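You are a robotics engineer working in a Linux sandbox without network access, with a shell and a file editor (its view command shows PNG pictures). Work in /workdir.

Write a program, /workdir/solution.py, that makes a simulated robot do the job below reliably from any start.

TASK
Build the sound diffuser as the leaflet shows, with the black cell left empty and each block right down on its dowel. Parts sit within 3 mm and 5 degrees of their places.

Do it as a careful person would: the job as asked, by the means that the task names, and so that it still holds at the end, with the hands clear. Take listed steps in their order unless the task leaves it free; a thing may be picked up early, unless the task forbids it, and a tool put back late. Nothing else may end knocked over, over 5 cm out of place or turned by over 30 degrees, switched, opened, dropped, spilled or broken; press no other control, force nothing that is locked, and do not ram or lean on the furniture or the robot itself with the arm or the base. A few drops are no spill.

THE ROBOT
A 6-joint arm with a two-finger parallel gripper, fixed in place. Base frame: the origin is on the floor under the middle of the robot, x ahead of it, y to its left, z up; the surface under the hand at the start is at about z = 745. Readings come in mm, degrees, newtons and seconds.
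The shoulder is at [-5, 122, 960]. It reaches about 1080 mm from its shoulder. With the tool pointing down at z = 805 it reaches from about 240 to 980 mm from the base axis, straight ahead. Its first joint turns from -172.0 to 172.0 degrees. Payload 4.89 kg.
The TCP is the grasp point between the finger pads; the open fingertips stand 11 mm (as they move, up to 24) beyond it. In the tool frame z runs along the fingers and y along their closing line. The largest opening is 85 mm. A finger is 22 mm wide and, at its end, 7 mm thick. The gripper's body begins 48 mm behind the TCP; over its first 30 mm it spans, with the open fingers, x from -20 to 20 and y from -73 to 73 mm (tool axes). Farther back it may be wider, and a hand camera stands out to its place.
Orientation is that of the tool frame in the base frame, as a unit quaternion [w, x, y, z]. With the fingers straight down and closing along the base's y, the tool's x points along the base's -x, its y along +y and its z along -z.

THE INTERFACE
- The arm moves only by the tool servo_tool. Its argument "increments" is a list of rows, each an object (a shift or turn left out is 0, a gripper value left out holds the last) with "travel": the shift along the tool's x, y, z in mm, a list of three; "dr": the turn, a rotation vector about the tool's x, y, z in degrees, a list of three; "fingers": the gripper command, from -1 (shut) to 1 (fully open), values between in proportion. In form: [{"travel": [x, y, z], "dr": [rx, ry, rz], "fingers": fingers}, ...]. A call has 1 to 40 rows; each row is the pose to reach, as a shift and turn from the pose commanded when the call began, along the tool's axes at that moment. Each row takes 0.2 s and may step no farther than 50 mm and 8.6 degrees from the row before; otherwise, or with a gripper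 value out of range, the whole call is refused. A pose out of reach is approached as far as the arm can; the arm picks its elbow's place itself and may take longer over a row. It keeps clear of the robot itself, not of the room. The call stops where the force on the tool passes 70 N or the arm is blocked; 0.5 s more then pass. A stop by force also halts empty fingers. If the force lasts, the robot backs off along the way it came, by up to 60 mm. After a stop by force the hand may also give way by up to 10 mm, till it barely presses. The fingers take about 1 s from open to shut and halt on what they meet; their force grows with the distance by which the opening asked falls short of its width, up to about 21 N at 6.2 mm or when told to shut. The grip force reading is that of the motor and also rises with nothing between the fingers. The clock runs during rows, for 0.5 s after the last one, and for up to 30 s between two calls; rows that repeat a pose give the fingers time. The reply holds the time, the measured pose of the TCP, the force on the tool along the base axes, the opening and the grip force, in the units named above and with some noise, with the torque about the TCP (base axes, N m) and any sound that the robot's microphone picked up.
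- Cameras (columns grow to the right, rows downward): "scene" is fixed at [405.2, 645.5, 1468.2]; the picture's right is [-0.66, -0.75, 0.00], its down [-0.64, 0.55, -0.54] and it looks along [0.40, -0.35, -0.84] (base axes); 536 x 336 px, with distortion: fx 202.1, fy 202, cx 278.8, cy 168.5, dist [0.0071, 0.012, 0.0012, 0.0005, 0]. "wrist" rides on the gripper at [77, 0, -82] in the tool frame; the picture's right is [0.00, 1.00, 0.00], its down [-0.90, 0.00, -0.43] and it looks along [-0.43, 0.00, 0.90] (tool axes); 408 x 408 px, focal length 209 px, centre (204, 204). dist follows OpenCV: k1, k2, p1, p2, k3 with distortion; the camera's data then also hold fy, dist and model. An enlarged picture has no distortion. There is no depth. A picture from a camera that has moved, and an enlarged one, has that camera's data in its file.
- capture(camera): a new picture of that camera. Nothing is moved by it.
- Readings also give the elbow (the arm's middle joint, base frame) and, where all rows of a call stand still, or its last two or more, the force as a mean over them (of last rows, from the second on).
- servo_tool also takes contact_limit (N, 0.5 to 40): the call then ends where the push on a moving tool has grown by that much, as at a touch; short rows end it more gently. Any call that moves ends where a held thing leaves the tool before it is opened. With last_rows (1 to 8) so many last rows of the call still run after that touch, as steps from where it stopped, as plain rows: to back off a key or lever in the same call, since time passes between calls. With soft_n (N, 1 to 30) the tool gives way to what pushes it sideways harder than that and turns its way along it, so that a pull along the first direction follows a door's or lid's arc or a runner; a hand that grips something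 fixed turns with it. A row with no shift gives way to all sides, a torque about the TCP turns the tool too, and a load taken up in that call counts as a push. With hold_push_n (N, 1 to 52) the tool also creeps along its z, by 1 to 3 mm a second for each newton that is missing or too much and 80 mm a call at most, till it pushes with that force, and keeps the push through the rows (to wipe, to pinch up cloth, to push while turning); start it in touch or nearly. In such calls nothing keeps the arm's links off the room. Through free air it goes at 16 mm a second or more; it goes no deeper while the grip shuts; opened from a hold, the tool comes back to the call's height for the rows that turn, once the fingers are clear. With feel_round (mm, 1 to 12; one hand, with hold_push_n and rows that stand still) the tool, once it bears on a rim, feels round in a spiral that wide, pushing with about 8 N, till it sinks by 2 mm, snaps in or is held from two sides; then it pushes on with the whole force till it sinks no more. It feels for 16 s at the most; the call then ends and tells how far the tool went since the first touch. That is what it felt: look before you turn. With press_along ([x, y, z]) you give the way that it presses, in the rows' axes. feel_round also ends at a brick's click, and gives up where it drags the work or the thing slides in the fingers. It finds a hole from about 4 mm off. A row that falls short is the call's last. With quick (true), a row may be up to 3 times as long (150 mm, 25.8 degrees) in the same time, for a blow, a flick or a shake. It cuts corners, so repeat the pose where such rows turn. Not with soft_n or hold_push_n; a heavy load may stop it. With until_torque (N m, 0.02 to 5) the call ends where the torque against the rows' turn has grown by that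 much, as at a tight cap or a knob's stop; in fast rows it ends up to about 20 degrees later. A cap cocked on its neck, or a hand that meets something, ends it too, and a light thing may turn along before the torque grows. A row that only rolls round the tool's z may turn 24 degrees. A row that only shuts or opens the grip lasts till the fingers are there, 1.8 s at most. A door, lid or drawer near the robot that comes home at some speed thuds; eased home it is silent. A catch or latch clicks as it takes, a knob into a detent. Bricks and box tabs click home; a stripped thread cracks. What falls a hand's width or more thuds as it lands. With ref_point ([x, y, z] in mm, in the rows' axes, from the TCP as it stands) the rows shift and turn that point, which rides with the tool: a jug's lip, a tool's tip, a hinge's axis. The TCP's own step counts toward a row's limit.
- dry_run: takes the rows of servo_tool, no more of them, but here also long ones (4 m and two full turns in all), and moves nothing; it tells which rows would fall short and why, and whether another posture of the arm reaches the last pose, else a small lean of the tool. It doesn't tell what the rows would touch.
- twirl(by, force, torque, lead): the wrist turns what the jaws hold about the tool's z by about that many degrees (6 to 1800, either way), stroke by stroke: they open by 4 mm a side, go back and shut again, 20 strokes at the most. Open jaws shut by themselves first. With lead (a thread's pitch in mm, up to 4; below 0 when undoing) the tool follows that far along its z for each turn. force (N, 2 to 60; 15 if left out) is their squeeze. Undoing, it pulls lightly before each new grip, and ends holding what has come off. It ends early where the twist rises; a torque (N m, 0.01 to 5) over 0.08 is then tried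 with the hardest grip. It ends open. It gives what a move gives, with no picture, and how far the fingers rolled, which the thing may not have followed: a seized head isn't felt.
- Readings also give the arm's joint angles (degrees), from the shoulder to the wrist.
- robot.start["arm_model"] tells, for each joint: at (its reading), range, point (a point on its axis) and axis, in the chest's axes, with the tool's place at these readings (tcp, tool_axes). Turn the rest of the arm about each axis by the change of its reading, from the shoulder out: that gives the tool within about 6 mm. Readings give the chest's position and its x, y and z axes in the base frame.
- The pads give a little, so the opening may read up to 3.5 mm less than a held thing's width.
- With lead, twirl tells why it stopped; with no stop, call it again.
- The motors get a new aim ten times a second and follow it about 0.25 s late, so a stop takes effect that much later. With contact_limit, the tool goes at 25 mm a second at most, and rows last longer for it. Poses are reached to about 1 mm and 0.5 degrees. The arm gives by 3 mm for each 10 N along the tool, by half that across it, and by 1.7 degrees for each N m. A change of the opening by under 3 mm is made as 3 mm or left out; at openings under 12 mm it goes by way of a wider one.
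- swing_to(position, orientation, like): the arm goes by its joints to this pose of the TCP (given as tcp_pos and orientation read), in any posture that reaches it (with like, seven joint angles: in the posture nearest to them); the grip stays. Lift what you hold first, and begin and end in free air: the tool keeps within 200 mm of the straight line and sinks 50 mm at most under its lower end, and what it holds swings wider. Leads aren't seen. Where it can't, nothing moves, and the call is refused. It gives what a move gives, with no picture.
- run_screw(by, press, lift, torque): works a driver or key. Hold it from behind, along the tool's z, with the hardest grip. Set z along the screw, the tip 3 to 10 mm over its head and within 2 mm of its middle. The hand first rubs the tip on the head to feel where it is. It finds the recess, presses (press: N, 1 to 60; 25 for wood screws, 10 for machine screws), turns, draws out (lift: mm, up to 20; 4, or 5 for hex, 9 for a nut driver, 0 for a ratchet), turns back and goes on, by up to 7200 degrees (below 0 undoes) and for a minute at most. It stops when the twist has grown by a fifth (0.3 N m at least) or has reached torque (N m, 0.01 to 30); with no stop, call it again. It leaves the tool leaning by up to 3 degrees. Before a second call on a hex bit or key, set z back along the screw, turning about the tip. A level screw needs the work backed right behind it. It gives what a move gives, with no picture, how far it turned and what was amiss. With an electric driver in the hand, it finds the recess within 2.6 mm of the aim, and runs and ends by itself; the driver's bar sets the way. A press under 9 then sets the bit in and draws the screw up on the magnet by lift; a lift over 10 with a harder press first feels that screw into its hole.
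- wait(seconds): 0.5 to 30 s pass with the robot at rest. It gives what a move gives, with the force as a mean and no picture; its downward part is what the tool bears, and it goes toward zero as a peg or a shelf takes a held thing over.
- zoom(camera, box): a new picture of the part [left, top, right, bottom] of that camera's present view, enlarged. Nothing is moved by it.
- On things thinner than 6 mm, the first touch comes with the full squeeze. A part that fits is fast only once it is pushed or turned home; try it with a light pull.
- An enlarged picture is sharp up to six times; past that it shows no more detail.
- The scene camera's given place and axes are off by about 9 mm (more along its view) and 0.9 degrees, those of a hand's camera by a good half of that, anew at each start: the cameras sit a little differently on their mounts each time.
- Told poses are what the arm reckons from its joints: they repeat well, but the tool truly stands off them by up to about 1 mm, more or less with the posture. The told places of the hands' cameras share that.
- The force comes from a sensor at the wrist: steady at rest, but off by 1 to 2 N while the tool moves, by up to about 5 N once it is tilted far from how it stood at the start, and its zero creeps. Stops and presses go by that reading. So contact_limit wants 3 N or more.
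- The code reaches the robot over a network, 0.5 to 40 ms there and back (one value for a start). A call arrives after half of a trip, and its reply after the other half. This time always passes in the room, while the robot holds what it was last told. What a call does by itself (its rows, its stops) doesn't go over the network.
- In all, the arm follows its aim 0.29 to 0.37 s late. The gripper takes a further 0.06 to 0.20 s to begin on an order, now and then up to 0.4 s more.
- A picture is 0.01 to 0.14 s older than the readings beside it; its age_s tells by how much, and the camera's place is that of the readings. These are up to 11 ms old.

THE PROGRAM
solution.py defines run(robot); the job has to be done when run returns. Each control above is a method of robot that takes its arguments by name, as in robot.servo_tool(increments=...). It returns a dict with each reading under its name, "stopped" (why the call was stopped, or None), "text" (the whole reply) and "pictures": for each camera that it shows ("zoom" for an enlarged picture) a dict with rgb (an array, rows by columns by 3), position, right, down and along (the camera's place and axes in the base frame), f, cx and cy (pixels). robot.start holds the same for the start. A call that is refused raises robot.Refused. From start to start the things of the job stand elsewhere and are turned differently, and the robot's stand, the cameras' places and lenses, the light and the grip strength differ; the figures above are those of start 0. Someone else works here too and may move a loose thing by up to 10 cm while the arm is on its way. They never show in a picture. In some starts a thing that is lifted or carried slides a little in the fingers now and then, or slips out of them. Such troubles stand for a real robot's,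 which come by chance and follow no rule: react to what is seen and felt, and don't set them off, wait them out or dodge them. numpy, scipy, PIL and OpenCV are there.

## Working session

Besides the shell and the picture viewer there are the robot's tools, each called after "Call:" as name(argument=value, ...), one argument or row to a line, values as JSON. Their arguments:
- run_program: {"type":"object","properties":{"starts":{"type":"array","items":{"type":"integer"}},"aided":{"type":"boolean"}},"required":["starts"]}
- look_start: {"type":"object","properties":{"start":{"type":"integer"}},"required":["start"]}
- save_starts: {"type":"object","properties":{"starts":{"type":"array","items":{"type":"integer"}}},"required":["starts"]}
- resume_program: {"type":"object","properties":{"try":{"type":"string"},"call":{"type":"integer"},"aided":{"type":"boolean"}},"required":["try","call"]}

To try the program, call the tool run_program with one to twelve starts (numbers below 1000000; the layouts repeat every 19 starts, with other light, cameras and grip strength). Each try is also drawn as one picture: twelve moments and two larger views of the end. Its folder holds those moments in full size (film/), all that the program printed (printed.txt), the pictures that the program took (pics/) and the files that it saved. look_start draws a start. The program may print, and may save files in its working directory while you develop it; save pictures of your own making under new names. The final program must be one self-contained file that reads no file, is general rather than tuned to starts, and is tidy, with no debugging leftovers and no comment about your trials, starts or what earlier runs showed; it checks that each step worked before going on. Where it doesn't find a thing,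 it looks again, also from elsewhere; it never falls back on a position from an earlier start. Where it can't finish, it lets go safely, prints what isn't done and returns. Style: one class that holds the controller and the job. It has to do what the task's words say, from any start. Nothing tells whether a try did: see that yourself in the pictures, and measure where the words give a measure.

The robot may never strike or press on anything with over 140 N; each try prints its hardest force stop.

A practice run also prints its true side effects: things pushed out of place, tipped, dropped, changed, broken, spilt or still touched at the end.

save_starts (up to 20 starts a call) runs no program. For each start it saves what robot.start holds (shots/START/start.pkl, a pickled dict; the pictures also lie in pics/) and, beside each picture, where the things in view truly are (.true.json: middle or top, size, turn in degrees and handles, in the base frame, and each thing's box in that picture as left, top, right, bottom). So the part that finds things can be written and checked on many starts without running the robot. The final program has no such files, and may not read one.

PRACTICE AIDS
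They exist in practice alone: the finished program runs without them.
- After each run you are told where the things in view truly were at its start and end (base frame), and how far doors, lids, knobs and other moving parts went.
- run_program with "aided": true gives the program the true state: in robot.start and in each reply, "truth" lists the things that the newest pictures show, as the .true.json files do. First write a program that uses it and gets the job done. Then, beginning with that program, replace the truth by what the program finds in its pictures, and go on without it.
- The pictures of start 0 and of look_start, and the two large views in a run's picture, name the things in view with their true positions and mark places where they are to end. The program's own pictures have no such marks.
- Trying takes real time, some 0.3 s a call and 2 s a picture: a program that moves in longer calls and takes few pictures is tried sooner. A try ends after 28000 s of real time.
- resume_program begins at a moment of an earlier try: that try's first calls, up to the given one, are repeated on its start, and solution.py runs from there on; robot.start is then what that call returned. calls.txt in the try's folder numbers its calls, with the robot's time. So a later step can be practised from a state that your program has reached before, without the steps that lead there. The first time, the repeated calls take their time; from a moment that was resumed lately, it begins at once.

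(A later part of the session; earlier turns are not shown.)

```bash
cd /workdir && sed -n 920,1425p main.py
```

```text
        colour and edges the share of its edges that show; spill is where the colour runs on outside.
        """
        view, half = cover.view, half_size(kind)
        camera = self.camera(view)
        axes = camera[:3, :3].T @ frames[:, :3, :3]
        middle = (frames[:, :3, 3] - camera[:3, 3]) @ camera[:3, :3]
        eye = -(middle[:, None] @ axes)[:, 0]
        facing = np.maximum(abs(eye) - half, 0) / np.linalg.norm(eye, axis=1, keepdims=True)
        corner = (axes * (np.sign(eye) * half)[:, None]).transpose(0, 2, 1)
        scale = view.lens[0, 0] / max(40.0, np.median(middle[:, 2]))
        limit = np.array(view.light.shape[::-1]) - 2

        def project(probes):
            points = (middle[:, None] + probes.reshape(-1, 3) @ corner) @ view.lens.T
            depth = np.maximum(points[..., 2], 1)
            return points[..., :2] / depth[..., None], depth

        def probe(pixels, depth):
            held = np.clip(pixels, 1, limit)
            u, v = np.rint(held[..., 0]).astype(int), np.rint(held[..., 1]).astype(int)
            shown = (held[..., 0] == pixels[..., 0]) & (held[..., 1] == pixels[..., 1])
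            shown &= depth < cover.depth[v // 2, u // 2] + 6
            colour = view.colours[kind][v, u]
            return u, v, shown, colour, colour * ~cover.colours[v // 2, u // 2, kind]

        def shares(weights, shown, *values):
            weights = weights / (weights.sum(1, keepdims=True) + 1e-9) * shown
            seen = weights.sum(1)
            return [seen] + [(weights * value).sum(1) / (seen + 1e-9) for value in values]

        _, _, shown, colour, fresh = probe(*project(FACE_PROBES))
        seen, colour, fresh = shares(np.repeat(facing / half, 9, axis=1), shown, colour, fresh)
        pixels, depth = project(EDGE_PROBES)
        along = np.repeat(pixels[:, 3::4] - pixels[:, ::4], 4, axis=1)
        length = np.hypot(along[..., 0], along[..., 1]) + 1e-9
        faces = np.repeat((facing > 0) @ (EDGE_PROBES[:, 0].T == 1).astype(int), 4, axis=1)
        u, v, shown, _, _ = probe(pixels, depth)
        way = np.rint(np.arctan2(along[..., 1], along[..., 0]) * 8 / np.pi).astype(int) % 8
        lines = self.lines(view, 1.5 ** round(np.log(max(1.0, slack * scale)) / np.log(1.5)))
        traced, edges = shares(length * np.array([0, 1, 0.5])[faces], shown, lines[way, v, u])
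        normal = along[..., ::-1] * (1, -1) / length[..., None]
        outward = np.sign(np.einsum('npi,npi->np', normal, pixels - pixels.mean(1, keepdims=True)))
        _, _, shown, _, beyond = probe(pixels + normal * outward[..., None] * (3 + (1 + slack) * scale), depth)
        rounded, spill = shares(length * (faces == 1), shown, beyond)
        score = seen * (fresh - 2 * (1 - colour)) - rounded * spill + 2 * traced * (edges - 0.3)
        return SimpleNamespace(score=score, seen=seen, colour=colour, edges=edges, spill=spill)

    def climb(self, covers, frames, kind, spread, keep=1):
        """The best pose near any of the given ones, by ever smaller changes of about the spread."""
        reach, shrink = max(spread[:3]), 1.0
        while True:
            slack = max(0.7, 0.6 * reach * shrink)
            scores = sum(self.rate(cover, frames.reshape(-1, 4, 4), kind, slack).score for cover in covers)
            if frames.ndim == 4:
                scores = scores.reshape(frames.shape[:2])
                frames, scores = frames[np.arange(len(frames)), scores.argmax(1)], scores.max(1)
            frames = frames[np.argsort(-scores)[:keep]]
            if reach * shrink < 0.5:
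                return frames[0]
            steps = self.dice.normal(size=(len(frames), 12 * np.count_nonzero(spread), 6)) * spread * shrink
            steps[:, 0] = 0
            changes = poses(*np.hsplit(steps.reshape(-1, 6), 2)).reshape(*steps.shape[:2], 4, 4)
            frames, keep, shrink = frames[:, None] @ changes, (keep + 1) // 2, 0.7 * shrink

    def block_outline(self, view, frame, kind, screens):
        """A block's edges in sight: its silhouette and those between two faces."""
        half = half_size(kind) - 0.15
        eye = transform(np.linalg.inv(frame), self.camera(view)[:3, 3])
        axes, edges = np.eye(3), []
        for i, j, k in ((0, 1, 2), (1, 2, 0), (2, 0, 1)):
            for a, b in itertools.product((-1, 1), repeat=2):
                middle = a * half[i] * axes[i] + b * half[j] * axes[j]
                sight = unit(eye - middle)
                facing = (a * sight[i], b * sight[j])
                if facing[0] * facing[1] < 0 or min(facing) > 0.2:
                    edges.append(self.edge(middle, axes[k], a * axes[i] + b * axes[j],
                                           2 * half[k] - 8, int(half[k] / 2)))
        return self.in_sight(view, frame, edges, screens)

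    def locate(self, covers, frames, kind, spread, screens, keep=1):
        """The block that best explains the views, starting from the poses, and how well it does."""
        frame = self.climb(covers, frames, kind, np.array(spread, float), keep)
        frame, _ = self.fit([cover.view for cover in covers], frame,
                            lambda view, at: self.block_outline(view, at, kind, screens),
                            np.maximum(spread, 1e-3), [(reach, lambda view: view.rgb) for reach in (1.5, 1)])
        ratings = [vars(self.rate(cover, frame[None], kind, 1.0)) for cover in covers]
        seen = np.array([rating['seen'][0] for rating in ratings]) + 1e-9
        match = SimpleNamespace(**{name: float(seen @ [rating[name][0] for rating in ratings] / seen.sum())
                                   for name in ratings[0]})
        match.pose, match.good = frame, match.colour > 0.8 and match.edges > 0.6 and match.spill < 0.45
        return match

    def spot_standing(self, view, kind):
        """Places on the table where both the foot and the top of a block show its colour."""
        step, count = 3.0, 400
        corner = self.board[:2, 3] - step * count / 2
        radius = np.hypot(*np.meshgrid(*[np.arange(-12, 13) * step] * 2))
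        disc, ring = (np.float32(mask / mask.sum()) for mask in (radius < 20, (radius > 28) & (radius < 36)))
        flats = [self.flatten(view, view.colours[kind], self.table + height, corner, step, count)
                 .astype(np.float32) for height in (0, LENGTHS[kind])]
        filled = np.minimum(*(cv2.filter2D(flat, -1, disc) for flat in flats))
        score = filled - 0.6 * cv2.filter2D(np.minimum(*flats), -1, ring)
        rows, columns = np.nonzero((score >= cv2.dilate(score, np.ones((9, 9)))) & (score > 0.45))
        order = np.argsort(-score[rows, columns])[:20]
        points = np.c_[corner + step * np.c_[columns, rows][order],
                       np.full(len(order), self.table + LENGTHS[kind] / 2)]
        return points[abs(transform(np.linalg.inv(self.board), points)[:, :2]).max(1, initial=0) > RIM_OUTER + 12]

    def blur_of(self, view, frame):
        """The length on the table that a pixel spans at a pose."""
        way = self.camera(view)[:3, 3] - frame[:3, 3]
        return way @ way / max(way[2], 1.0) / view.lens[0, 0]

    def see_blocks(self, view):
        """Brings the list of loose blocks up to date with what the view shows."""
        fallen = [block for block in self.loose if not self.stands(block.kind, block.pose)]
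        cover = self.cover(view, [block for block in self.loose if self.stands(block.kind, block.pose)])
        screens = [self.placed_boxes(), self.leaflet_boxes(), self.board_boxes()]
        screens += [block_box(block.kind, block.pose) for block in fallen]
        eye = self.camera(view)[:3, 3]
        guesses = [(point, kind) for kind in range(len(LENGTHS)) for point in self.spot_standing(view, kind)]
        yaws = poses(np.zeros((9, 3)), np.arange(0, 90, 10)[:, None] * UP)
        found = []
        for point, kind in sorted(guesses, key=lambda guess: np.linalg.norm(guess[0][:2] - eye[:2])):
            frames = pose(point) @ yaws
            first = self.rate(cover, frames, kind, 3.0)
            if self.blur_of(view, frames[0]) > 6 or first.seen.max() < 0.5 or first.score.max() < 0:
                continue
            match = self.locate([cover], frames, kind, (4, 4, 0, 0, 0, 7), joined(screens), 4)
            box = block_box(kind, match.pose)
            if match.good and match.seen > 0.6 and gap(box, joined(screens)) > -5:
                found.append(SimpleNamespace(kind=kind, pose=match.pose, view=view, match=match,
                                             blur=self.blur_of(view, match.pose) / match.seen ** 2))
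                screens.append(box)
                self.paint(cover, box, [kind])
        self.loose = fallen + found

    def stands(self, kind, frame):
        return frame[2, 2] > 0.999 and abs(frame[2, 3] - self.table - LENGTHS[kind] / 2) < 1

    def missing(self):
        """How many blocks the map still calls for beyond those that are known."""
        return sum(max(0, sum(kind == wanted for cell, wanted in self.pattern.items() if cell not in self.placed)
                       - sum(block.kind == kind for block in self.loose)) for kind in range(len(LENGTHS)))

    def survey(self, least):
        """Looks over the table round the board, from at least so many places and until no block is missing."""
        places = [(-230, 0, 340, 0), (0, -120, 340, 0), (230, 0, 340, 0), (330, -170, 330, 0),
                  (-330, -170, 330, 0), (-200, 100, 350, 50), (200, 100, 350, -50), (0, -260, 330, 0),
                  (-450, 30, 370, 0), (450, 30, 370, 0), (0, 60, 300, 90)]
        across = self.leaflet.copy()
        across[:3, 3] = self.board[:3, 3]
        for number, (x, y, height, turn) in enumerate(places):
            if number >= least and not self.missing():
                break
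            if self.visit(transform(across, (x, y, 0)), height, turn):
                view = self.look()
                self.see_blocks(view)
                self.note_spots(view)
        return not self.missing()

    def note_spots(self, view):
        """Notes places near the board where the view shows bare table."""
        patch = np.array([(x, y, 0) for x in range(-45, 46, 15) for y in range(-45, 46, 15)])
        screens = joined([self.obstacles()])
        for x, y in itertools.product(range(-360, 361, 40), repeat=2):
            spot = transform(self.board, (x, y, 0))
            if any(np.linalg.norm(spot - known) < 20 for known in self.spots):
                continue
            pixels = self.project(view, spot + patch)[0]
            if (sample(view.neutral, pixels).min() > 0.5 and np.ptp(sample(view.light, pixels)) < 0.45
                    and self.visible(view, spot + patch, screens).all()):
                self.spots.append(spot)

    # ---------------------------------------------------------------- planning grips

    @staticmethod
    def grip_of(kind, depth, lean):
        """The tool's pose in a block's frame, with the fingertips so far below the block's top."""
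        dip = 10 * np.cos(np.radians(lean)) + 11.5 * abs(np.sin(np.radians(lean)))
        pinch = tool_pose((0, 0, LENGTHS[kind] / 2 - depth + dip), 0, lean)
        return pinch @ pose((0, 0, 10 - fingertip(WIDTH)))

    def room_beside(self, cell, kind, placed):
        """How deep the fingers can reach beside a block in the cell, for each of the two closing lines."""
        depths = []
        for way in ((1, 0), (0, 1)):
            tops = []
            for side in (-1, 1):
                other = (cell[0] + side * way[0], cell[1] + side * way[1])
                tops.append(PLATE_TOP + LENGTHS[placed[other]] if other in placed else RIM_TOP)
            depths.append(PLATE_TOP + LENGTHS[kind] - max(tops))
        return depths

    def cell_order(self, kind):
        """The kind's open cells, in an order that leaves each one room for the fingers."""
        def merit(order):
            placed, best, free = dict(self.placed), [], 0
            for cell in order:
                depths = self.room_beside(cell, kind, placed)
                best.append(min(max(depths), 35))
                free += min(depths) > 10
                placed[cell] = kind
            return min(best), sum(best), free

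        cells = [cell for cell, wanted in self.pattern.items() if wanted == kind and cell not in self.placed]
        return list(max(itertools.islice(itertools.permutations(cells), 5040), key=merit)) if cells else []

    def entry_height(self, cell):
        """How far above its seat a block clears the dowel and the blocks round the cell."""
        near = [LENGTHS[kind] for other, kind in self.placed.items()
                if abs(np.subtract(other, cell)).max() <= 1]
        return max(near + [DOWEL_TOP - PLATE_TOP])

    def set_downs(self, load, target, above, least_room=1.8):
        """The poses of the load, a quarter turn apart, in which the hand can set it on the target."""
        obstacles, options = self.obstacles(), []
        now = self.posture(self.aim, 0)
        for quarter in range(4):
            frame = target @ pose(turn=(0, 0, 90 * quarter))
            tool = frame @ np.linalg.inv(load.grip)
            path = [shifted(tool, UP * rise) for rise in (0, above / 2, above)]
            room = min(self.clearance(path, RELEASE, obstacles), self.clearance(path[:1], WIDTH, obstacles))
            if room >= least_room:
                spin = abs(self.posture(tool).heading - now.heading) if now else 0
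                options.append((spin - 40 * min(room, 6), quarter))
        return [quarter for _, quarter in sorted(options)]

    def grasps(self, block, depth, lean, obstacles, least_room):
        """The ways to take a standing block with that grip, each with its cost."""
        grip = self.grip_of(block.kind, depth, lean)
        load = SimpleNamespace(kind=block.kind, grip=np.linalg.inv(grip))
        now = self.posture(self.aim, 0)
        for quarter in range(4):
            tool = block.pose @ pose(turn=(0, 0, 90 * quarter)) @ grip
            joints = self.posture(tool)
            if joints is None or self.clearance([tool], WIDTH, obstacles) < least_room:
                continue
            back = -tool[:3, 2] * (depth + 28)
            path = [shifted(tool, back * share) for share in (0, 0.33, 0.67, 1)]
            lift = self.lift_of(tool, load, obstacles)
            for opening in (60.0, 53.0, 47.0):
                room = self.clearance(path, opening, obstacles)
                if lift and room >= (least_room if opening < 50 else 4):
                    spin = abs(joints.heading - now.heading) if now else 0
                    cost = (abs(lean) - 0.6 * depth + 0.6 * (60 - opening) - 3 * min(room, 6)
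                            + spin / 25 + max(0, abs(joints.roll) - 120) / 10)
                    yield SimpleNamespace(block=block, tool=tool, above=path[-1], opening=opening,
                                          load=load, lift=lift, cost=cost)
                    break

    def lift_of(self, tool, load, obstacles):
        """Corner poses that take a gripped block up clear of the others, straight or toward the robot."""
        rise = self.table + max(LENGTHS) + 20 - lowest(block_box(load.kind, tool @ load.grip))
        first = shifted(tool, UP * 8)
        for top in (self.within_reach(shifted(tool, UP * rise)),
                    shifted(first, -tool[:3, 2] * rise / max(0.5, -tool[2, 2]))):
            if top is not None and self.clearance([first] + self.leg(first, top, 25, False), WIDTH,
                                                  obstacles, load, 12.0) > 1.0:
                return [first, top]
        return None

    def plan_grasp(self, blocks, suits, least_room=1.5, without=()):
        """The best way to take one of the blocks with a grip that suits its goal."""
        if not blocks:
            return None
        kind = blocks[0].kind
        obstacles = [self.obstacles([block, *without]) for block in blocks]
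        depths = (32, 26, 19.5, 16) if kind else (22, 17.5, 14)
        for leans in ((0,), (10, -10), (20, -20), (30, -30), (40, -40), (50, -50), (60, -60)):
            options = []
            for lean, depth in itertools.product(leans, depths):
                load = SimpleNamespace(kind=kind, grip=np.linalg.inv(self.grip_of(kind, depth, lean)))
                if depth >= 14 + abs(lean) / 4 and suits(load):
                    for block, around in zip(blocks, obstacles):
                        options += self.grasps(block, depth, lean, around, least_room)
            if options:
                return min(options, key=lambda option: option.cost)
        return None

    def plan_parking(self, load, away=()):
        """A free spot within easy reach, and the load's pose there."""
        others = [block.pose[:2, 3] for block in self.loose] + list(away)
        scored = []
        for spot in self.spots:
            near = min([np.linalg.norm(spot[:2] - other) for other in others] + [125])
            edge = abs(transform(np.linalg.inv(self.board), spot)[:2]).max() - RIM_OUTER
            card = transform(np.linalg.inv(self.leaflet), spot)[1]
            reach = np.linalg.norm((spot - self.arm.base)[:2])
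            if near > 80 and edge > 55 and card < -90 and 420 < reach < 860:
                scored.append((np.linalg.norm((spot - self.tool[:3, 3])[:2]) - 8 * near, spot))
        for _, spot in sorted(scored, key=lambda item: item[0])[:12]:
            for turn in (0, 45):
                target = pose(spot + UP * LENGTHS[load.kind] / 2, (0, 0, bearing(spot - self.arm.base) + turn))
                for quarter in self.set_downs(load, target, 60, 5.0):
                    return target @ pose(turn=(0, 0, 90 * quarter))
        return None

    # ---------------------------------------------------------------- handling a block

    def pick(self, grasp, suits):
        """Looks at the block from close by, then takes it and lifts it. Tells whether it is held."""
        block = grasp.block
        for _ in range(4):
            if not self.travel(grasp.above, grasp.opening):
                return False
            view = self.look()
            block.blur = np.inf
            self.see_blocks(view)
            if block.view is not view:
                self.loose = [other for other in self.loose if other is not block]
                return False
            grasp = self.plan_grasp([block], suits)
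            if grasp is None:
                return False
            if np.linalg.norm(difference(grasp.above, self.aim) * (1, 1, 0.3, 1, 1, 1)) < 12:
                break
        else:
            return False
        if abs(self.opening - grasp.opening) > 2:
            self.set_fingers(grasp.opening)
        path = self.leg(self.aim, grasp.above, 5, False) + self.leg(grasp.above, grasp.tool, 5, False)
        if self.servo(path, touch=6.0):
            self.set_fingers(0)
            if self.gripping():
                self.loose = [other for other in self.loose if other is not block]
                self.held = self.gripped(grasp)
                path = self.leg(self.aim, grasp.lift[0], 5, False) + self.leg(*grasp.lift, 26)
                self.servo(path)
                return self.still_held()
            self.set_fingers(grasp.opening)
        self.line(grasp.above)
        return False

    def gripping(self):
        return abs(self.opening - WIDTH) < 4

    def gripped(self, grasp):
        """The load as it sits in the hand: the pads have squared it up and centred it."""
        expected = grasp.load.grip
        error = difference(np.linalg.inv(self.tool) @ grasp.tool @ expected, expected)
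        return SimpleNamespace(kind=grasp.load.kind, grip=nudged(expected, error * (1, 0, 1, 0, 1, 0)))

    def still_held(self):
        if self.held and not self.gripping():
            self.held = None
        return self.held is not None

    def check_grip(self):
        """Looks at how the block sits in the fingers now."""
        load = self.held
        frame = self.tool @ load.grip
        view = self.look(transform(frame, (0, 0, LENGTHS[load.kind] / 4)), 62)
        frame, share = self.fit_block([view], view.tool @ load.grip, load.kind, joined([]),
                                      (2, 0.3, 2, 0.2, 2, 0.2), rough=False)
        load.grip = np.linalg.inv(view.tool) @ frame
        return share > 0.6

    def check_board(self):
        view = self.look()
        frame, share = self.fit_board([view], self.board, (0.5, 0.5, 0.05, 1e-3, 1e-3, 0.3), (4, 2, 1))
        if share > 0.5:
            self.board = frame
        return share > 0.5

    def let_go(self, rise):
        self.held = None
        self.set_fingers(RELEASE)
        top = self.within_reach(shifted(self.aim, UP * rise))
        self.line(top)

    def insert(self, cell):
        """Sets the held block down on the cell's dowel. Tells whether it sits there."""
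        load = self.held
        entry = self.entry_height(cell) + 9
        quarters = self.set_downs(load, self.seat(cell, load.kind), entry, 0.6)
        if not quarters:
            return False
        turn = pose(turn=(0, 0, 90 * quarters[0]))

        def tool_for(rise, aside=(0, 0)):
            frame = self.seat(cell, load.kind) @ pose((*aside, rise)) @ turn
            return frame @ np.linalg.inv(load.grip)

        if not self.travel(tool_for(entry)) or not self.still_held():
            return False
        self.check_grip()
        self.check_board()
        tries = [(0, 0), (0.8, 0), (-0.8, 0), (0, 0.8), (0, -0.8), (0.8, 0.8), (-0.8, -0.8),
                 (0.8, -0.8), (-0.8, 0.8)]
        rise = entry - 2
        for aside in tries:
            step = max(2.5, (rise + 4) / 36)
            path = (self.leg(self.aim, tool_for(rise, aside), 2.5, False)
                    + self.leg(tool_for(rise, aside), tool_for(-4, aside), step, False))
            self.servo(path, touch=5.0)
            if not self.still_held():
                return False
            rise = (self.tool @ load.grip - self.seat(cell, load.kind))[2, 3]
            if rise < 2.0:
                self.placed[cell] = load.kind
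                self.let_go(70)
                return self.check_seat(cell)
            rise += 3
            self.line(shifted(self.aim, UP * 3))
        self.line(tool_for(entry))
        return False

    def check_seat(self, cell):
        view = self.look()
        kind = self.placed[cell]
        seat = self.seat(cell, kind)
        screens = joined([self.placed_boxes(cell), self.loose_boxes()])
        frame, share = self.fit_block([view], seat, kind, screens, (1, 1, 3, 0.1, 0.1, 2), rough=False)
        match = self.examine(view, frame, kind, screens)
        return match.colour > 0.6 and np.linalg.norm(difference(frame, seat)[:3]) < 3

    def park(self, away=()):
        """Stands the held block on a free spot of the table."""
        load = self.held
        target = self.plan_parking(load, away)
        if target is None:
            return False
        if not self.travel(shifted(target, UP * 20) @ np.linalg.inv(load.grip)) or not self.still_held():
            return False
        self.check_grip()
        self.line(shifted(target, UP * 12) @ np.linalg.inv(load.grip))
        self.line(shifted(target, UP * -5) @ np.linalg.inv(load.grip), 2.5, touch=5.0)
        self.loose.append(SimpleNamespace(kind=load.kind, pose=target, blur=9.0, view=None))
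        self.held = None
        self.set_fingers(55)
        self.line(shifted(self.aim, -self.aim[:3, 2] * 60))
        return True

    # ---------------------------------------------------------------- the job

    def fill(self, cell):
        """Brings a block of the map's kind to the cell, moving it or its neighbours first if need be."""
        kind = self.pattern[cell]

        def fits_cell(load):
            return bool(self.set_downs(load, self.seat(cell, kind), self.entry_height(cell) + 9))

        def parks(load):
            return self.plan_parking(load) is not None

        for _ in range(8):
            blocks = [block for block in self.loose if block.kind == kind]
            if not blocks:
                if not self.survey(1):
                    return False
                continue
            grasp = self.plan_grasp(blocks, fits_cell)
            if grasp:
                if self.pick(grasp, fits_cell) and self.insert(cell):
                    return True
                if cell in self.placed:
                    return False
            else:
                grasp = self.plan_grasp(blocks, parks) or self.plan_clearing(blocks, parks)
                if grasp is None:
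                    return False
                self.pick(grasp, parks)
            if self.still_held() and not self.park([block.pose[:2, 3] for block in blocks]):
                return False
        return False

    def plan_clearing(self, blocks, parks):
        """A way to take up a neighbour that keeps the fingers from one of the blocks."""
        pairs = sorted(((np.linalg.norm((other.pose - block.pose)[:2, 3]), i, j)
                        for i, block in enumerate(blocks) for j, other in enumerate(self.loose)
                        if other is not block))
        for helps in (True, False):
            for distance, i, j in pairs:
                if distance > 170:
                    break
                other = self.loose[j]
                if helps and not self.plan_grasp([blocks[i]], lambda load: True, without=[other]):
                    continue
                grasp = self.plan_grasp([other], parks)
                if grasp:
                    return grasp
        return None

    def build(self):
        """Does the job. Returns what isn't done, or None."""
        if not self.find_board():
            return 'the board was not found'
        reading = self.find_leaflet()
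        if reading is None:
            return "the leaflet's map could not be read"
        if not self.calibrate():
            return 'the board could not be measured'
        self.leaflet = self.leaflet_pose(reading)[0]
        self.survey(3)
        for kind, name in enumerate(NAMES):
            for cell in self.cell_order(kind):
                if not self.fill(cell):
                    return f'the {name} block of cell {cell} is not set'
        self.visit(self.board[:3, 3], 330)
        return None


def run(robot):
    undone = DiffuserBuilder(robot).build()
    print(f'Not done: {undone}.' if undone else 'The diffuser is built.')
```

```bash
cd /workdir && cat dev/wrap.py dev/off.py dev/det.py dev/mk.sh; ls; ls runs | head -50
```

```text
# ---- practice logging (not part of the final program)
import time as _time, pickle as _pickle, traceback as _tb
_LOG = open('log.txt', 'w', buffering=1)
np.set_printoptions(suppress=True, precision=2, linewidth=200)
_S = SimpleNamespace(t=0.0, calls=0, truth=None, depth=0, reply=None)
def _log(*a): print(f'[{_S.calls:3d} {_S.t:6.1f}]' + ' ' * _S.depth, *a, file=_LOG)
def _p(T): return f'({T[0,3]:.1f},{T[1,3]:.1f},{T[2,3]:.1f} yaw {bearing(T[:3,0]):.1f} tilt {np.degrees(np.arccos(np.clip(T[2,2],-1,1))):.1f})'
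def _f(x):
    if isinstance(x, np.ndarray): return _p(x) if x.shape == (4, 4) else str(x) if x.size < 7 else 'arr'
    if isinstance(x, (float, np.floating)): return f'{x:.2f}'
    if isinstance(x, (tuple, list)): return '(' + ','.join(_f(y) for y in x[:6]) + ')'
    if isinstance(x, SimpleNamespace):
        d = vars(x)
        if 'told' in d: return 'view'
        if 'lift' in d: return f'grasp[k{x.block.kind} at {_p(x.block.pose)} tool {_p(x.tool)} open {x.opening} cost {x.cost:.0f}]'
        if 'kinds' in d: return f'map[{x.kinds.tolist()} doubt {x.doubt:.3f}]'
        return '{' + ','.join(f'{k}={_f(v)}' for k, v in d.items() if k != 'view') + '}'
    if callable(x): return getattr(x, '__name__', 'fn')
    return str(x)
_S.known = []
def _watch(truth, first=False):
    for t in truth or []:
        if 'diffuser' not in t['name']: continue
        c = np.array(t['centre'])
        if not any(n == t['name'] and np.linalg.norm(c - o) < 2.5 for n, o in _S.known):
            _S.known.append((t['name'], c))
            if not first: _log('TRUTH new', t['name'], c, 'yaw', t['yaw'], 'tilt', t['tilt'])
class _Robot:
    def __init__(s, r): s._r = r; s.start = r.start; s.Refused = r.Refused; _S.truth = r.start.get('truth')
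    def __getattr__(s, n):
        f = getattr(s._r, n)
        def g(**k):
            r = f(**k); _S.calls += 1; _S.t = r.get('t', _S.t); _S.reply = r
            if r.get('pictures') and r.get('truth') is not None: _S.truth = r['truth']; _watch(r['truth'])
            snd = [l for l in r['text'].split('\n') if 'sound' in l or 'heard' in l or 'thud' in l]
            if n == 'servo_tool' and (r['stopped'] or snd): _log('stop:', (r['stopped'] or '')[:110], r['tcp_pos'], 'F', r['force'], 'gap', r['finger_gap'], snd or '')
            return r
        return g
def _true(T):
    if not _S.truth: return ''
    t = min(_S.truth, key=lambda t: np.linalg.norm(np.array(t['centre']) - T[:3, 3]))
    return f"true {t['name'].split()[0]} d={np.array(t['centre']) - T[:3,3]} dyaw={(t['yaw'] - bearing(T[:3,0]) + 45) % 90 - 45:.1f} tilt={t['tilt']}"
def _wrap(name, after=None, before=None, quiet=False):
    if not hasattr(DiffuserBuilder, name): return
    f = getattr(DiffuserBuilder, name)
    def g(self, *a, **k):
        pre = before(self, *a) if before else None
        t0 = _time.process_time(); _S.depth += 1
        try: r = f(self, *a, **k)
        finally: _S.depth -= 1
        if not (quiet and quiet(r)): _log(name, _f(a), '->', _f(r), after(self, r, pre, *a) if after else '', f'cpu {_time.process_time() - t0:.1f}')
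        return r
    setattr(DiffuserBuilder, name, g)
for _n in 'spot_board find_board find_leaflet spot_map plan_clearing pick park fill insert stand_up'.split(): _wrap(_n)
_wrap('travel', quiet=bool)
_wrap('plan_grasp')
_wrap('calibrate', lambda s, r, p: f'mount {difference(s.mount_error, np.eye(4))} board {_p(s.board)} black {s.black_cell}')
_wrap('survey', lambda s, r, p, *a: f'leaflet {_p(s.leaflet)} spots {len(s.spots)}\n' + '\n'.join(f'      k{b.kind} {_p(b.pose)} blur {b.blur:.1f} ' + _true0(b.pose) for b in s.loose))
_wrap('see_blocks', lambda s, r, p, v: f'n={len(s.loose)} (was {p}) fresh {sum(b.view is v for b in s.loose)}', lambda s, v: len(s.loose), quiet=lambda r: False)
_wrap('check_grip', lambda s, r, p, *a: (f'change {difference(s.held.grip, p)} ' + _true(s.tool @ s.held.grip)) if s.held else 'lost', lambda s, *a: s.held.grip.copy())
_wrap('check_board', lambda s, r, p, *a: f'change {difference(s.board, p)[[0,1,2,5]]}', lambda s, *a: s.board.copy())
_wrap('check_seat', lambda s, r, p, c, *a: _true(s.seat(c, s.pattern[c])))
_wrap('look', lambda s, r, p, *a: f'mount drift {difference(np.linalg.inv(r.tool) @ r.told, s.mount)}')
_fit = DiffuserBuilder.fit
def _fit2(self, *a, **k):
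    r = _fit(self, *a, **k); _S.fit = r; return r
DiffuserBuilder.fit = _fit2
for _n in ('check_grip', 'check_board', 'check_seat', 'calibrate'):
    def _mk(f):
        def g(self, *a, **k):
            r = f(self, *a, **k); _log('   last fit', _p(_S.fit[0]), f'share {_S.fit[1]:.2f}'); return r
        return g
    setattr(DiffuserBuilder, _n, _mk(getattr(DiffuserBuilder, _n)))
import copy as _copy, os as _os
_dev = DiffuserBuilder.develop
def _dev2(self, picture, *a, **k):
    import sys
    st = {k: v for k, v in vars(self).items() if k not in ('robot', 'loose')}
    st['loose'] = [SimpleNamespace(**{k: (None if k == 'view' else v) for k, v in vars(b).items()}) for b in self.loose]
    pic = dict(picture); pic['rgb'] = cv2.imencode('.png', np.asarray(picture['rgb']))[1]
    f = sys._getframe(1); who = []
    while f: who.append(f.f_code.co_name); f = f.f_back
    who = [n for n in who if n not in ('g', 'look', 'run', 'build', '<genexpr>')][0]
    _pickle.dump(dict(state=st, picture=pic, truth=_S.truth, who=who), open(f'st_{_S.calls:03d}_{who}.pkl', 'wb'))
    return _dev(self, picture, *a, **k)
DiffuserBuilder.develop = _dev2
_cal = DiffuserBuilder.calibrate
def _cal2(self):
    r = _cal(self)
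    for _ in range(4):
        self.look(); self.note(self.robot.wait(seconds=0.5)); _log('NOISE tool-aim', difference(self.tool, self.aim))
    return r
DiffuserBuilder.calibrate = _cal2
_run = run
def _true0(T):
    keep, _S.truth = _S.truth, _S.truth0
    try: return _true(T)
    finally: _S.truth = keep
def run(robot):
    _S.truth0 = robot.start.get('truth'); _watch(_S.truth0, True)
    try: _run(_Robot(robot))
    except Exception: _log(_tb.format_exc()); raise
"""Offline access to the states that the practice logger pickled."""
import pickle,glob,sys,json,numpy as np,cv2
sys.path.insert(0,'/workdir')
import main as M
from main import *
np.set_printoptions(suppress=True,precision=2,linewidth=200)
KIND={'short':0,'medium':1,'long':2,'longest':3}
def load(f):
    d=pickle.load(open(f,'rb')); b=object.__new__(M.DiffuserBuilder); vars(b).update(d['state'])
    if not hasattr(b,'dice'):
        b.dice=np.random.default_rng(0); b.card_left=CARD_LEFT+8
        if b.leaflet is not None: b.leaflet=b.leaflet@pose((130,-3.5,0))
    pic=dict(d['picture']); pic['rgb']=cv2.imdecode(pic['rgb'],1)
    truth=[SimpleNamespace(kind=KIND[t['name'].split()[0]],pose=pose(t['centre'],(0,0,t['yaw'])),tilt=t['tilt'],raw=t) for t in d['truth'] or [] if 'block' in t['name']]
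    return b,pic,truth,d
def files(pat='*',who='*'): return sorted(glob.glob(f'/workdir/runs/{pat}/st_*_{who}.pkl'))
def draw(b,view,im,kind,frame,col=(0,255,0),s=1):
    h=half_size(kind); c=np.array(list(itertools.product((-1,1),repeat=3)))
    p=(b.project(view,transform(frame,c*h))[0]+.5)*s-.5
    for i in range(8):
        for j in range(i):
            if abs(c[i]-c[j]).sum()==2: cv2.line(im,tuple(np.int32(p[i]*16)),tuple(np.int32(p[j]*16)),col,1,cv2.LINE_AA,4)
def bgr(pic,s=1): return cv2.resize(np.ascontiguousarray(pic['rgb'][...,::-1]),None,fx=s,fy=s,interpolation=cv2.INTER_CUBIC)
from off import *
import time
R=[];miss=[];t0=time.time();n=0
for f in files('010*'):
    who=f.split('_',3)[-1][:-4]
    if who not in('survey','pick'): continue
    if who=='survey' and int(f.split('st_')[1][:3])>60 and np.random.default_rng(n).random()<.7: n+=1; continue
    b,pic,truth,d=load(f); n+=1
    if 'start17' in f: continue
    v=b.develop(pic); b.loose=[]; b.see_blocks(v)
    fixed=joined([b.placed_boxes(),b.leaflet_boxes(),b.board_boxes()])
    for k in b.loose:
        t=min(truth,key=lambda t:np.linalg.norm((t.pose-k.pose)[:2,3])) if truth else None
        e=np.linalg.norm((t.pose-k.pose)[:2,3]) if t else 999
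        dy=abs((bearing(t.pose[:,0])-bearing(k.pose[:,0])+45)%90-45) if t else 0
        m=k.match
        R.append((f[14:],k.kind,t and t.kind==k.kind and t.tilt<3,e,dy,k.blur,m.seen,m.colour,m.edges,m.spill,k.pose[:2,3].round()))
    for t in truth:
        if t.tilt>2 or abs(t.pose[2,3]-745-LENGTHS[t.kind]/2)>2: continue
        if any(np.linalg.norm((t.pose-k.pose)[:2,3])<12 and k.kind==t.kind for k in b.loose): continue
        if not b.visible(v,t.pose[None,:3,3],fixed)[0] or b.blur_of(v,t.pose)>5.5: continue
        keep=b.loose; b.loose=[o for o in truth if o is not t]; m=b.locate([b.cover(v)],t.pose[None],t.kind,(1,1,0,0,0,1),fixed); b.loose=keep
        if m.seen>.85: miss.append((f[14:],t.kind,t.pose[:2,3],np.array([m.seen,m.colour,m.edges,m.spill])))
good=[r for r in R if r[2] and r[3]<5 and r[4]<6]; bad=[r for r in R if not(r[2] and r[3]<5 and r[4]<6)]
print('time',time.time()-t0,'good',len(good),'bad',len(bad),'missed',len(miss))
G=np.array([r[3:10] for r in good]); print('e dy blur seen colour edges spill'); print(np.percentile(G,[1,5,50,95,99],axis=0))
for r in bad[:int(sys.argv[1])]: print(r[0],r[1],r[2],np.array(r[3:10]),r[10])
for m in miss[:int(sys.argv[1])]: print('miss',*m)
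#!/bin/bash
cd /workdir; cat main.py dev/wrap.py > solution.py; python3 -m py_compile solution.py
__pycache__
dev
main.py
pics
runs
shots
solution.py
start0
summ.py
summ2.py
002_start1
003_start0
004_start1
004_start20
005_start1
006_start1
007_start3
008_start1
009_start0
009_start14
009_start16
009_start2
009_start3
009_start5
010_start10
010_start11
010_start12
010_start13
010_start15
010_start17
010_start18
010_start4
010_start6
010_start7
010_start8
010_start9
```

```bash
cd /workdir && grep -n "def merge" -A48 dev/main_v1.py; grep -n "def see_blocks" -A45 dev/main_v1.py; nproc; free -g | head -2
```

```text
942:    def merge(self, view, found, fixed):
943-        screens = [fixed] + [block_box(block.kind, block.pose) for block in found]
944-        kept = []
945-        for block in self.loose:
946-            near = [new for new in found if np.linalg.norm((new.pose - block.pose)[:2, 3]) < 32]
947-            if near:
948-                new = near[0]
949-                found = [other for other in found if other is not new]
950-                moved = np.linalg.norm((new.pose - block.pose)[:2, 3]) > 3 + 2 * new.blur
951-                if moved or new.kind != block.kind or new.blur < 1.3 * block.blur:
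952-                    vars(block).update(vars(new))
953-            else:
954-                match = self.examine(view, block.pose, block.kind,
955-                                     joined(screens + [self.loose_boxes([block])]))
956-                if match.seen > 0.6 and match.colour < 0.45:
957-                    continue
958-            kept.append(block)
959-        self.loose = kept + found
960-
961-    def missing(self):
962-        """How many blocks the map still calls for beyond those that are known."""
963-        return sum(max(0, sum(kind == wanted for cell, wanted in self.pattern.items() if cell not in self.placed)
964-                       - sum(block.kind == kind for block in self.loose)) for kind in range(len(LENGTHS)))
965-
966-    def survey(self, least):
967-        """Looks over the table round the board, from at least so many places and until no block is missing."""
968-        places = [(-230, 0, 340, 0), (0, -120, 340, 0), (230, 0, 340, 0), (330, -170, 330, 0),
969-                  (-330, -170, 330, 0), (-200, 100, 350, 50), (200, 100, 350, -50), (0, -260, 330, 0),
970-                  (-450, 30, 370, 0), (450, 30, 370, 0), (0, 60, 300, 90)]
971-        across = self.leaflet.copy()
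972-        across[:3, 3] = self.board[:3, 3]
973-        for number, (x, y, height, turn) in enumerate(places):
974-            if number >= least and not self.missing():
975-                break
976-            if self.visit(transform(across, (x, y, 0)), height, turn):
977-                view = self.look()
978-                self.see_blocks(view)
979-                self.note_spots(view)
980-        return not self.missing()
981-
982-    def note_spots(self, view):
983-        """Notes places near the board where the view shows bare table."""
984-        patch = np.array([(x, y, 0) for x in range(-45, 46, 15) for y in range(-45, 46, 15)])
985-        screens = joined([self.obstacles()])
986-        for x, y in itertools.product(range(-360, 361, 40), repeat=2):
987-            spot = transform(self.board, (x, y, 0))
988-            if any(np.linalg.norm(spot - known) < 20 for known in self.spots):
989-                continue
990-            pixels = self.project(view, spot + patch)[0]
914:    def see_blocks(self, view):
915-        """Brings the list of loose blocks up to date with what the view shows."""
916-        fixed = joined([self.placed_boxes(), self.leaflet_boxes(), self.board_boxes()])
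917-        eye = self.camera(view)[:3, 3]
918-        guesses = [(point, kind) for kind in range(len(LENGTHS))
919-                   for point in self.spot_standing(view, kind, fixed)]
920-        found = []
921-        for point, kind in sorted(guesses, key=lambda guess: np.linalg.norm(guess[0][:2] - eye[:2])):
922-            if any(np.linalg.norm(block.pose[:2, 3] - point[:2]) < 30 for block in found):
923-                continue
924-            screens = joined([fixed] + [block_box(block.kind, block.pose) for block in found])
925-            frame = self.best_of(view, [pose(point, (0, 0, yaw)) for yaw in range(0, 90, 10)], kind, screens)
926-            frame, _ = self.fit_block([view], frame, kind, screens, (5, 5, 1e-3, 1e-3, 1e-3, 10))
927-            match = self.examine(view, frame, kind, screens)
928-            if (match.seen > 0.6 and match.colour > 0.7 and match.bounded > 0.6
929-                    and self.on_table(view, frame, kind, screens)):
930-                reach = np.linalg.norm(frame[:3, 3] - eye)
931-                blur = reach ** 2 / (eye[2] - frame[2, 3]) / view.lens[0, 0] / match.seen ** 2
932-                found.append(SimpleNamespace(kind=kind, pose=frame, blur=blur, view=view))
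933-        self.merge(view, found, fixed)
934-
935-    def on_table(self, view, frame, kind, screens):
936-        """Whether the view shows the table's grey round the block's foot."""
937-        angles = np.radians(np.arange(0, 360, 10))
938-        ring = np.c_[frame[:2, 3] + 42 * np.c_[np.cos(angles), np.sin(angles)], np.full(36, self.table)]
939-        ring = ring[self.visible(view, ring, joined([screens, block_box(kind, frame)]))]
940-        return len(ring) > 3 and sample(view.neutral, self.project(view, ring)[0]).mean() > 0.4
941-
942-    def merge(self, view, found, fixed):
943-        screens = [fixed] + [block_box(block.kind, block.pose) for block in found]
944-        kept = []
945-        for block in self.loose:
946-            near = [new for new in found if np.linalg.norm((new.pose - block.pose)[:2, 3]) < 32]
947-            if near:
948-                new = near[0]
949-                found = [other for other in found if other is not new]
950-                moved = np.linalg.norm((new.pose - block.pose)[:2, 3]) > 3 + 2 * new.blur
951-                if moved or new.kind != block.kind or new.blur < 1.3 * block.blur:
952-                    vars(block).update(vars(new))
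953-            else:
954-                match = self.examine(view, block.pose, block.kind,
955-                                     joined(screens + [self.loose_boxes([block])]))
956-                if match.seen > 0.6 and match.colour < 0.45:
957-                    continue
958-            kept.append(block)
959-        self.loose = kept + found
2
               total        used        free      shared  buff/cache   available
Mem:               3           0           3           0           0           3
```

View /workdir/start0/pics/000_scene.png

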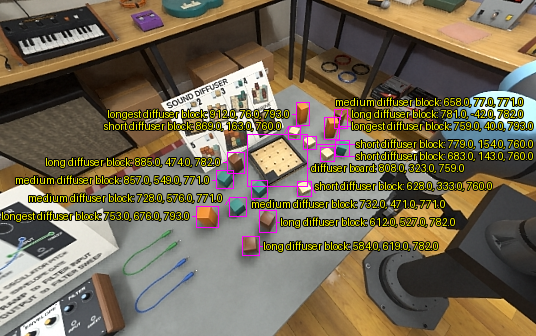

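```bash
cd /workdir && ls runs/010_start10 | head -8; ls runs/010_start10/film runs/010_start10/pics | head -30; ls runs/010_start10/*.png; for d in runs/009_* runs/010_*; do echo $d $(cat $d/printed.txt | tail -1); grep -h "TRUTH new" $d/log.txt | awk '$NF>3' | head -3; done
```

```text
calls.txt
film
film.png
log.txt
pics
printed.txt
solution.py
st_000_find_board.pkl
runs/010_start10/film:
00_0s.png
01_12s.png
02_23s.png
03_35s.png
04_49s.png
05_63s.png
06_75s.png
07_87s.png
08_101s.png
09_115s.png
10_130s.png
11_137s.png

runs/010_start10/pics:
000_scene.json
000_scene.png
000_wrist.json
000_wrist.png
002_wrist.json
002_wrist.png
005_wrist.json
005_wrist.png
006_zoom.json
006_zoom.png
009_zoom.json
009_zoom.png
011_zoom.json
011_zoom.png
014_zoom.json
runs/010_start10/film.png
runs/009_start0 The diffuser is built.
runs/009_start14 Not done: the medium block of cell (3, 0) is not set.
runs/009_start16 Not done: the long block of cell (2, 3) is not set.
runs/009_start2 Not done: the longest block of cell (2, 3) is not set.
runs/009_start3 The diffuser is built.
[201  395.0]     TRUTH new long diffuser block [656. 595. 794.] yaw 135.0 tilt 4
runs/009_start5 Not done: the medium block of cell (1, 3) is not set.
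runs/010_start10 Not done: the short block of cell (3, 3) is not set.
runs/010_start11 The diffuser is built.
[ 58   94.0]     TRUTH new short diffuser block [621. 288. 798.] yaw -95.0 tilt 12
[ 80  123.5]     TRUTH new short diffuser block [482. 280. 763.] yaw -56.0 tilt 9
runs/010_start12 The diffuser is built.
runs/010_start13 The diffuser is built.
runs/010_start15 Not done: the short block of cell (0, 0) is not set.
runs/010_start17 Not done: the short block of cell (2, 3) is not set.
runs/010_start18 The diffuser is built.
runs/010_start4 The diffuser is built.
runs/010_start6 Not done: the short block of cell (3, 3) is not set.
runs/010_start7 Not done: the medium block of cell (3, 0) is not set.
[112  209.0]    TRUTH new medium diffuser block [749. 433. 765.] yaw 99.0 tilt 90
runs/010_start8 Not done: the longest block of cell (2, 2) is not set.
runs/010_start9 Not done: the long block of cell (3, 2) is not set.
[180  325.9]    TRUTH new long diffuser block [591. 434. 783.] yaw -95.0 tilt 61
```

```bash
cd /workdir && cat dev/mont.py; grep -n -A14 "tilt 90" runs/010_start7/log.txt | cut -c1-220 | head -40; echo; grep -n -B6 -A10 "tilt 61" runs/010_start9/log.txt | cut -c1-220 | head -40; ls runs/010_start7/st_1[01]* runs/010_start9/st_1[789]*
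```

```text
import sys,cv2,numpy as np
def mont(ims,cols,size,out='/workdir/pics/m.png'):
    r=[]
    for i in ims:
        if isinstance(i,str): i=cv2.imread(i)
        s=min(size/i.shape[0],size/i.shape[1]); i=cv2.resize(i,None,fx=s,fy=s,interpolation=cv2.INTER_AREA if s<1 else cv2.INTER_CUBIC); r.append(i)
    H=max(i.shape[0] for i in r); W=max(i.shape[1] for i in r)
    r=[cv2.copyMakeBorder(i,0,H-i.shape[0],0,W-i.shape[1],0) for i in r]
    while len(r)%cols: r.append(r[0]*0)
    cv2.imwrite(out,np.vstack([np.hstack(r[k*cols:k*cols+cols]) for k in range(len(r)//cols)]))
if __name__=='__main__': mont(sys.argv[3:],int(sys.argv[1]),int(sys.argv[2]))
161:[112  209.0]    TRUTH new medium diffuser block [749. 433. 765.] yaw 99.0 tilt 90
162-[112  209.0]    TRUTH new long diffuser block [807. 440. 782.] yaw -102.0 tilt 0
163-[112  209.0]   look () -> view mount drift [ 0.5   0.29 -0.16 -0.03  0.03  0.04] cpu 0.0
164-[112  209.0]   see_blocks (view) -> None n=9 (was 9) fresh 3 cpu 0.1
165-[112  209.0]   plan_grasp (({kind=1,pose=(722.6,549.4,770.9 yaw 4.0 tilt 0.0),blur=0.95}),fits_cell) -> grasp[k1 at (722.6,549.4,770.9 yaw 4.0 tilt 0.0) tool (722.6,549.4,787.4 yaw -176.0 tilt 180.0) open 60.0 cost -
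166-[115  217.3]  pick (grasp[k1 at (722.6,549.4,770.9 yaw 4.0 tilt 0.0) tool (722.7,549.3,787.4 yaw -176.6 tilt 180.0) open 60.0 cost -32],fits_cell) -> True  cpu 0.4
167-[117  222.0]     TRUTH new medium diffuser block [778. 283. 824.] yaw -90.0 tilt 0
168-[117  222.0]    look ([777.63 283.81 837.44],62) -> view mount drift [ 0.28  0.32 -0.07  0.08  0.09  0.05] cpu 0.0
169-[117  222.0]   check_grip () -> True change [-0.18  0.91  0.76 -0.    0.27  0.07] true medium d=[ 0.13 -1.77  0.31] dyaw=0.4 tilt=0 cpu 0.0
170-[117  222.0]      last fit (777.9,284.8,823.7 yaw -0.4 tilt 0.2) share 0.86
171-[118  222.0]    look () -> view mount drift [ 0.28  0.22 -0.07  0.08  0.09  0.05] cpu 0.0
172-[118  222.0]   check_board () -> True change [ 0.16  0.22 -0.   -0.02] cpu 0.0
173-[118  222.0]      last fit (757.5,304.6,745.0 yaw -0.6 tilt 0.0) share 0.93
174-[119  226.5]   stop: stopped in row 18: the force on the tool changed by as much as was asked; the commanded pose now lies on the r [777.8, 283.0, 802.8] F [0.0, 0.3, 1.5] gap 40.1 
175-[122  229.4]     TRUTH new medium diffuser block [778. 283. 786.] yaw -90.0 tilt 0

244-[174  312.2]   plan_grasp (({kind=2,pose=(585.9,549.2,782.4 yaw 8.1 tilt 0.0),blur=0.98}),fits_cell) -> grasp[k2 at (585.9,549.2,782.4 yaw 8.1 tilt 0.0) tool (585.9,549.2,809.9 yaw 98.1 tilt 180.0) open 60.0 cost -37
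245-[177  320.4]  pick (grasp[k2 at (585.9,549.2,782.4 yaw 8.1 tilt 0.0) tool (585.5,548.5,809.9 yaw 98.1 tilt 180.0) open 60.0 cost -37],fits_cell) -> True  cpu 0.3
246-[178  322.4]    stop: stopped in row 7: the held thing left the tool; the commanded pose is now the measured one [564.8, 396.7, 925.9] F [-0.3, -0.1, 0.7] gap 11.2 ['heard: thud']
247-[178  322.4]   travel ((546.9,264.6,885.9 yaw 85.8 tilt 179.9)) -> False  cpu 0.0
248-[178  322.4]  insert ((0,3)) -> False  cpu 0.0
249-[178  322.4]  plan_grasp (({kind=2,pose=(567.6,640.0,782.4 yaw 67.5 tilt 0.0),blur=0.81},{kind=2,pose=(732.0,487.5,782.4 yaw 78.2 tilt 0.0),blur=1.86},{kind=2,pose=(464.6,29.5,782.4 yaw 47.6 tilt 0.0),blur=0.71}),fit
250:[180  325.9]    TRUTH new long diffuser block [591. 434. 783.] yaw -95.0 tilt 61
251-[180  325.9]   look () -> view mount drift [-0.14  0.46  0.02  0.05 -0.13 -0.05] cpu 0.0
252-[180  325.9]   see_blocks (view) -> None n=7 (was 7) fresh 1 cpu 0.1
253-[180  325.9]   plan_grasp (({kind=2,pose=(731.7,488.2,782.4 yaw 78.0 tilt 0.0),blur=0.99}),fits_cell) -> grasp[k2 at (731.7,488.2,782.4 yaw 78.0 tilt 0.0) tool (731.7,488.2,809.9 yaw 78.0 tilt 180.0) open 60.0 cost -
254-[183  334.2]  pick (grasp[k2 at (731.7,488.2,782.4 yaw 78.0 tilt 0.0) tool (732.0,487.5,809.9 yaw 78.2 tilt 180.0) open 60.0 cost -36],fits_cell) -> True  cpu 0.3
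255-[185  338.9]     TRUTH new long diffuser block [546. 265. 857.] yaw -94.0 tilt 1
256-[185  338.9]    look ([546.9  265.09 876.17],62) -> view mount drift [ 0.03  0.23 -0.12  0.09 -0.22 -0.  ] cpu 0.0
257-[185  338.9]   check_grip () -> True change [ 0.08 -0.38  0.22 -0.01 -0.23 -0.06] true long d=[-0.66 -0.25 -0.45] dyaw=0.2 tilt=1 cpu 0.0
258-[185  338.9]      last fit (546.7,265.3,857.4 yaw -94.2 tilt 0.4) share 0.97
259-[186  338.9]    look () -> view mount drift [ 0.03  0.23 -0.12  0.09 -0.22 -0.  ] cpu 0.0
260-[186  338.9]   check_board () -> True change [-0.26  0.08  0.    0.09] cpu 0.0
runs/010_start7/st_100_check_grip.pkl
runs/010_start7/st_101_check_board.pkl
runs/010_start7/st_105_check_seat.pkl
runs/010_start7/st_107_pick.pkl
runs/010_start7/st_112_pick.pkl
runs/010_start7/st_117_check_grip.pkl
runs/010_start7/st_118_check_board.pkl
runs/010_start9/st_172_check_seat.pkl
runs/010_start9/st_174_pick.pkl
runs/010_start9/st_180_pick.pkl
runs/010_start9/st_185_check_grip.pkl
runs/010_start9/st_186_check_board.pkl
runs/010_start9/st_194_check_seat.pkl
runs/010_start9/st_196_pick.pkl
```

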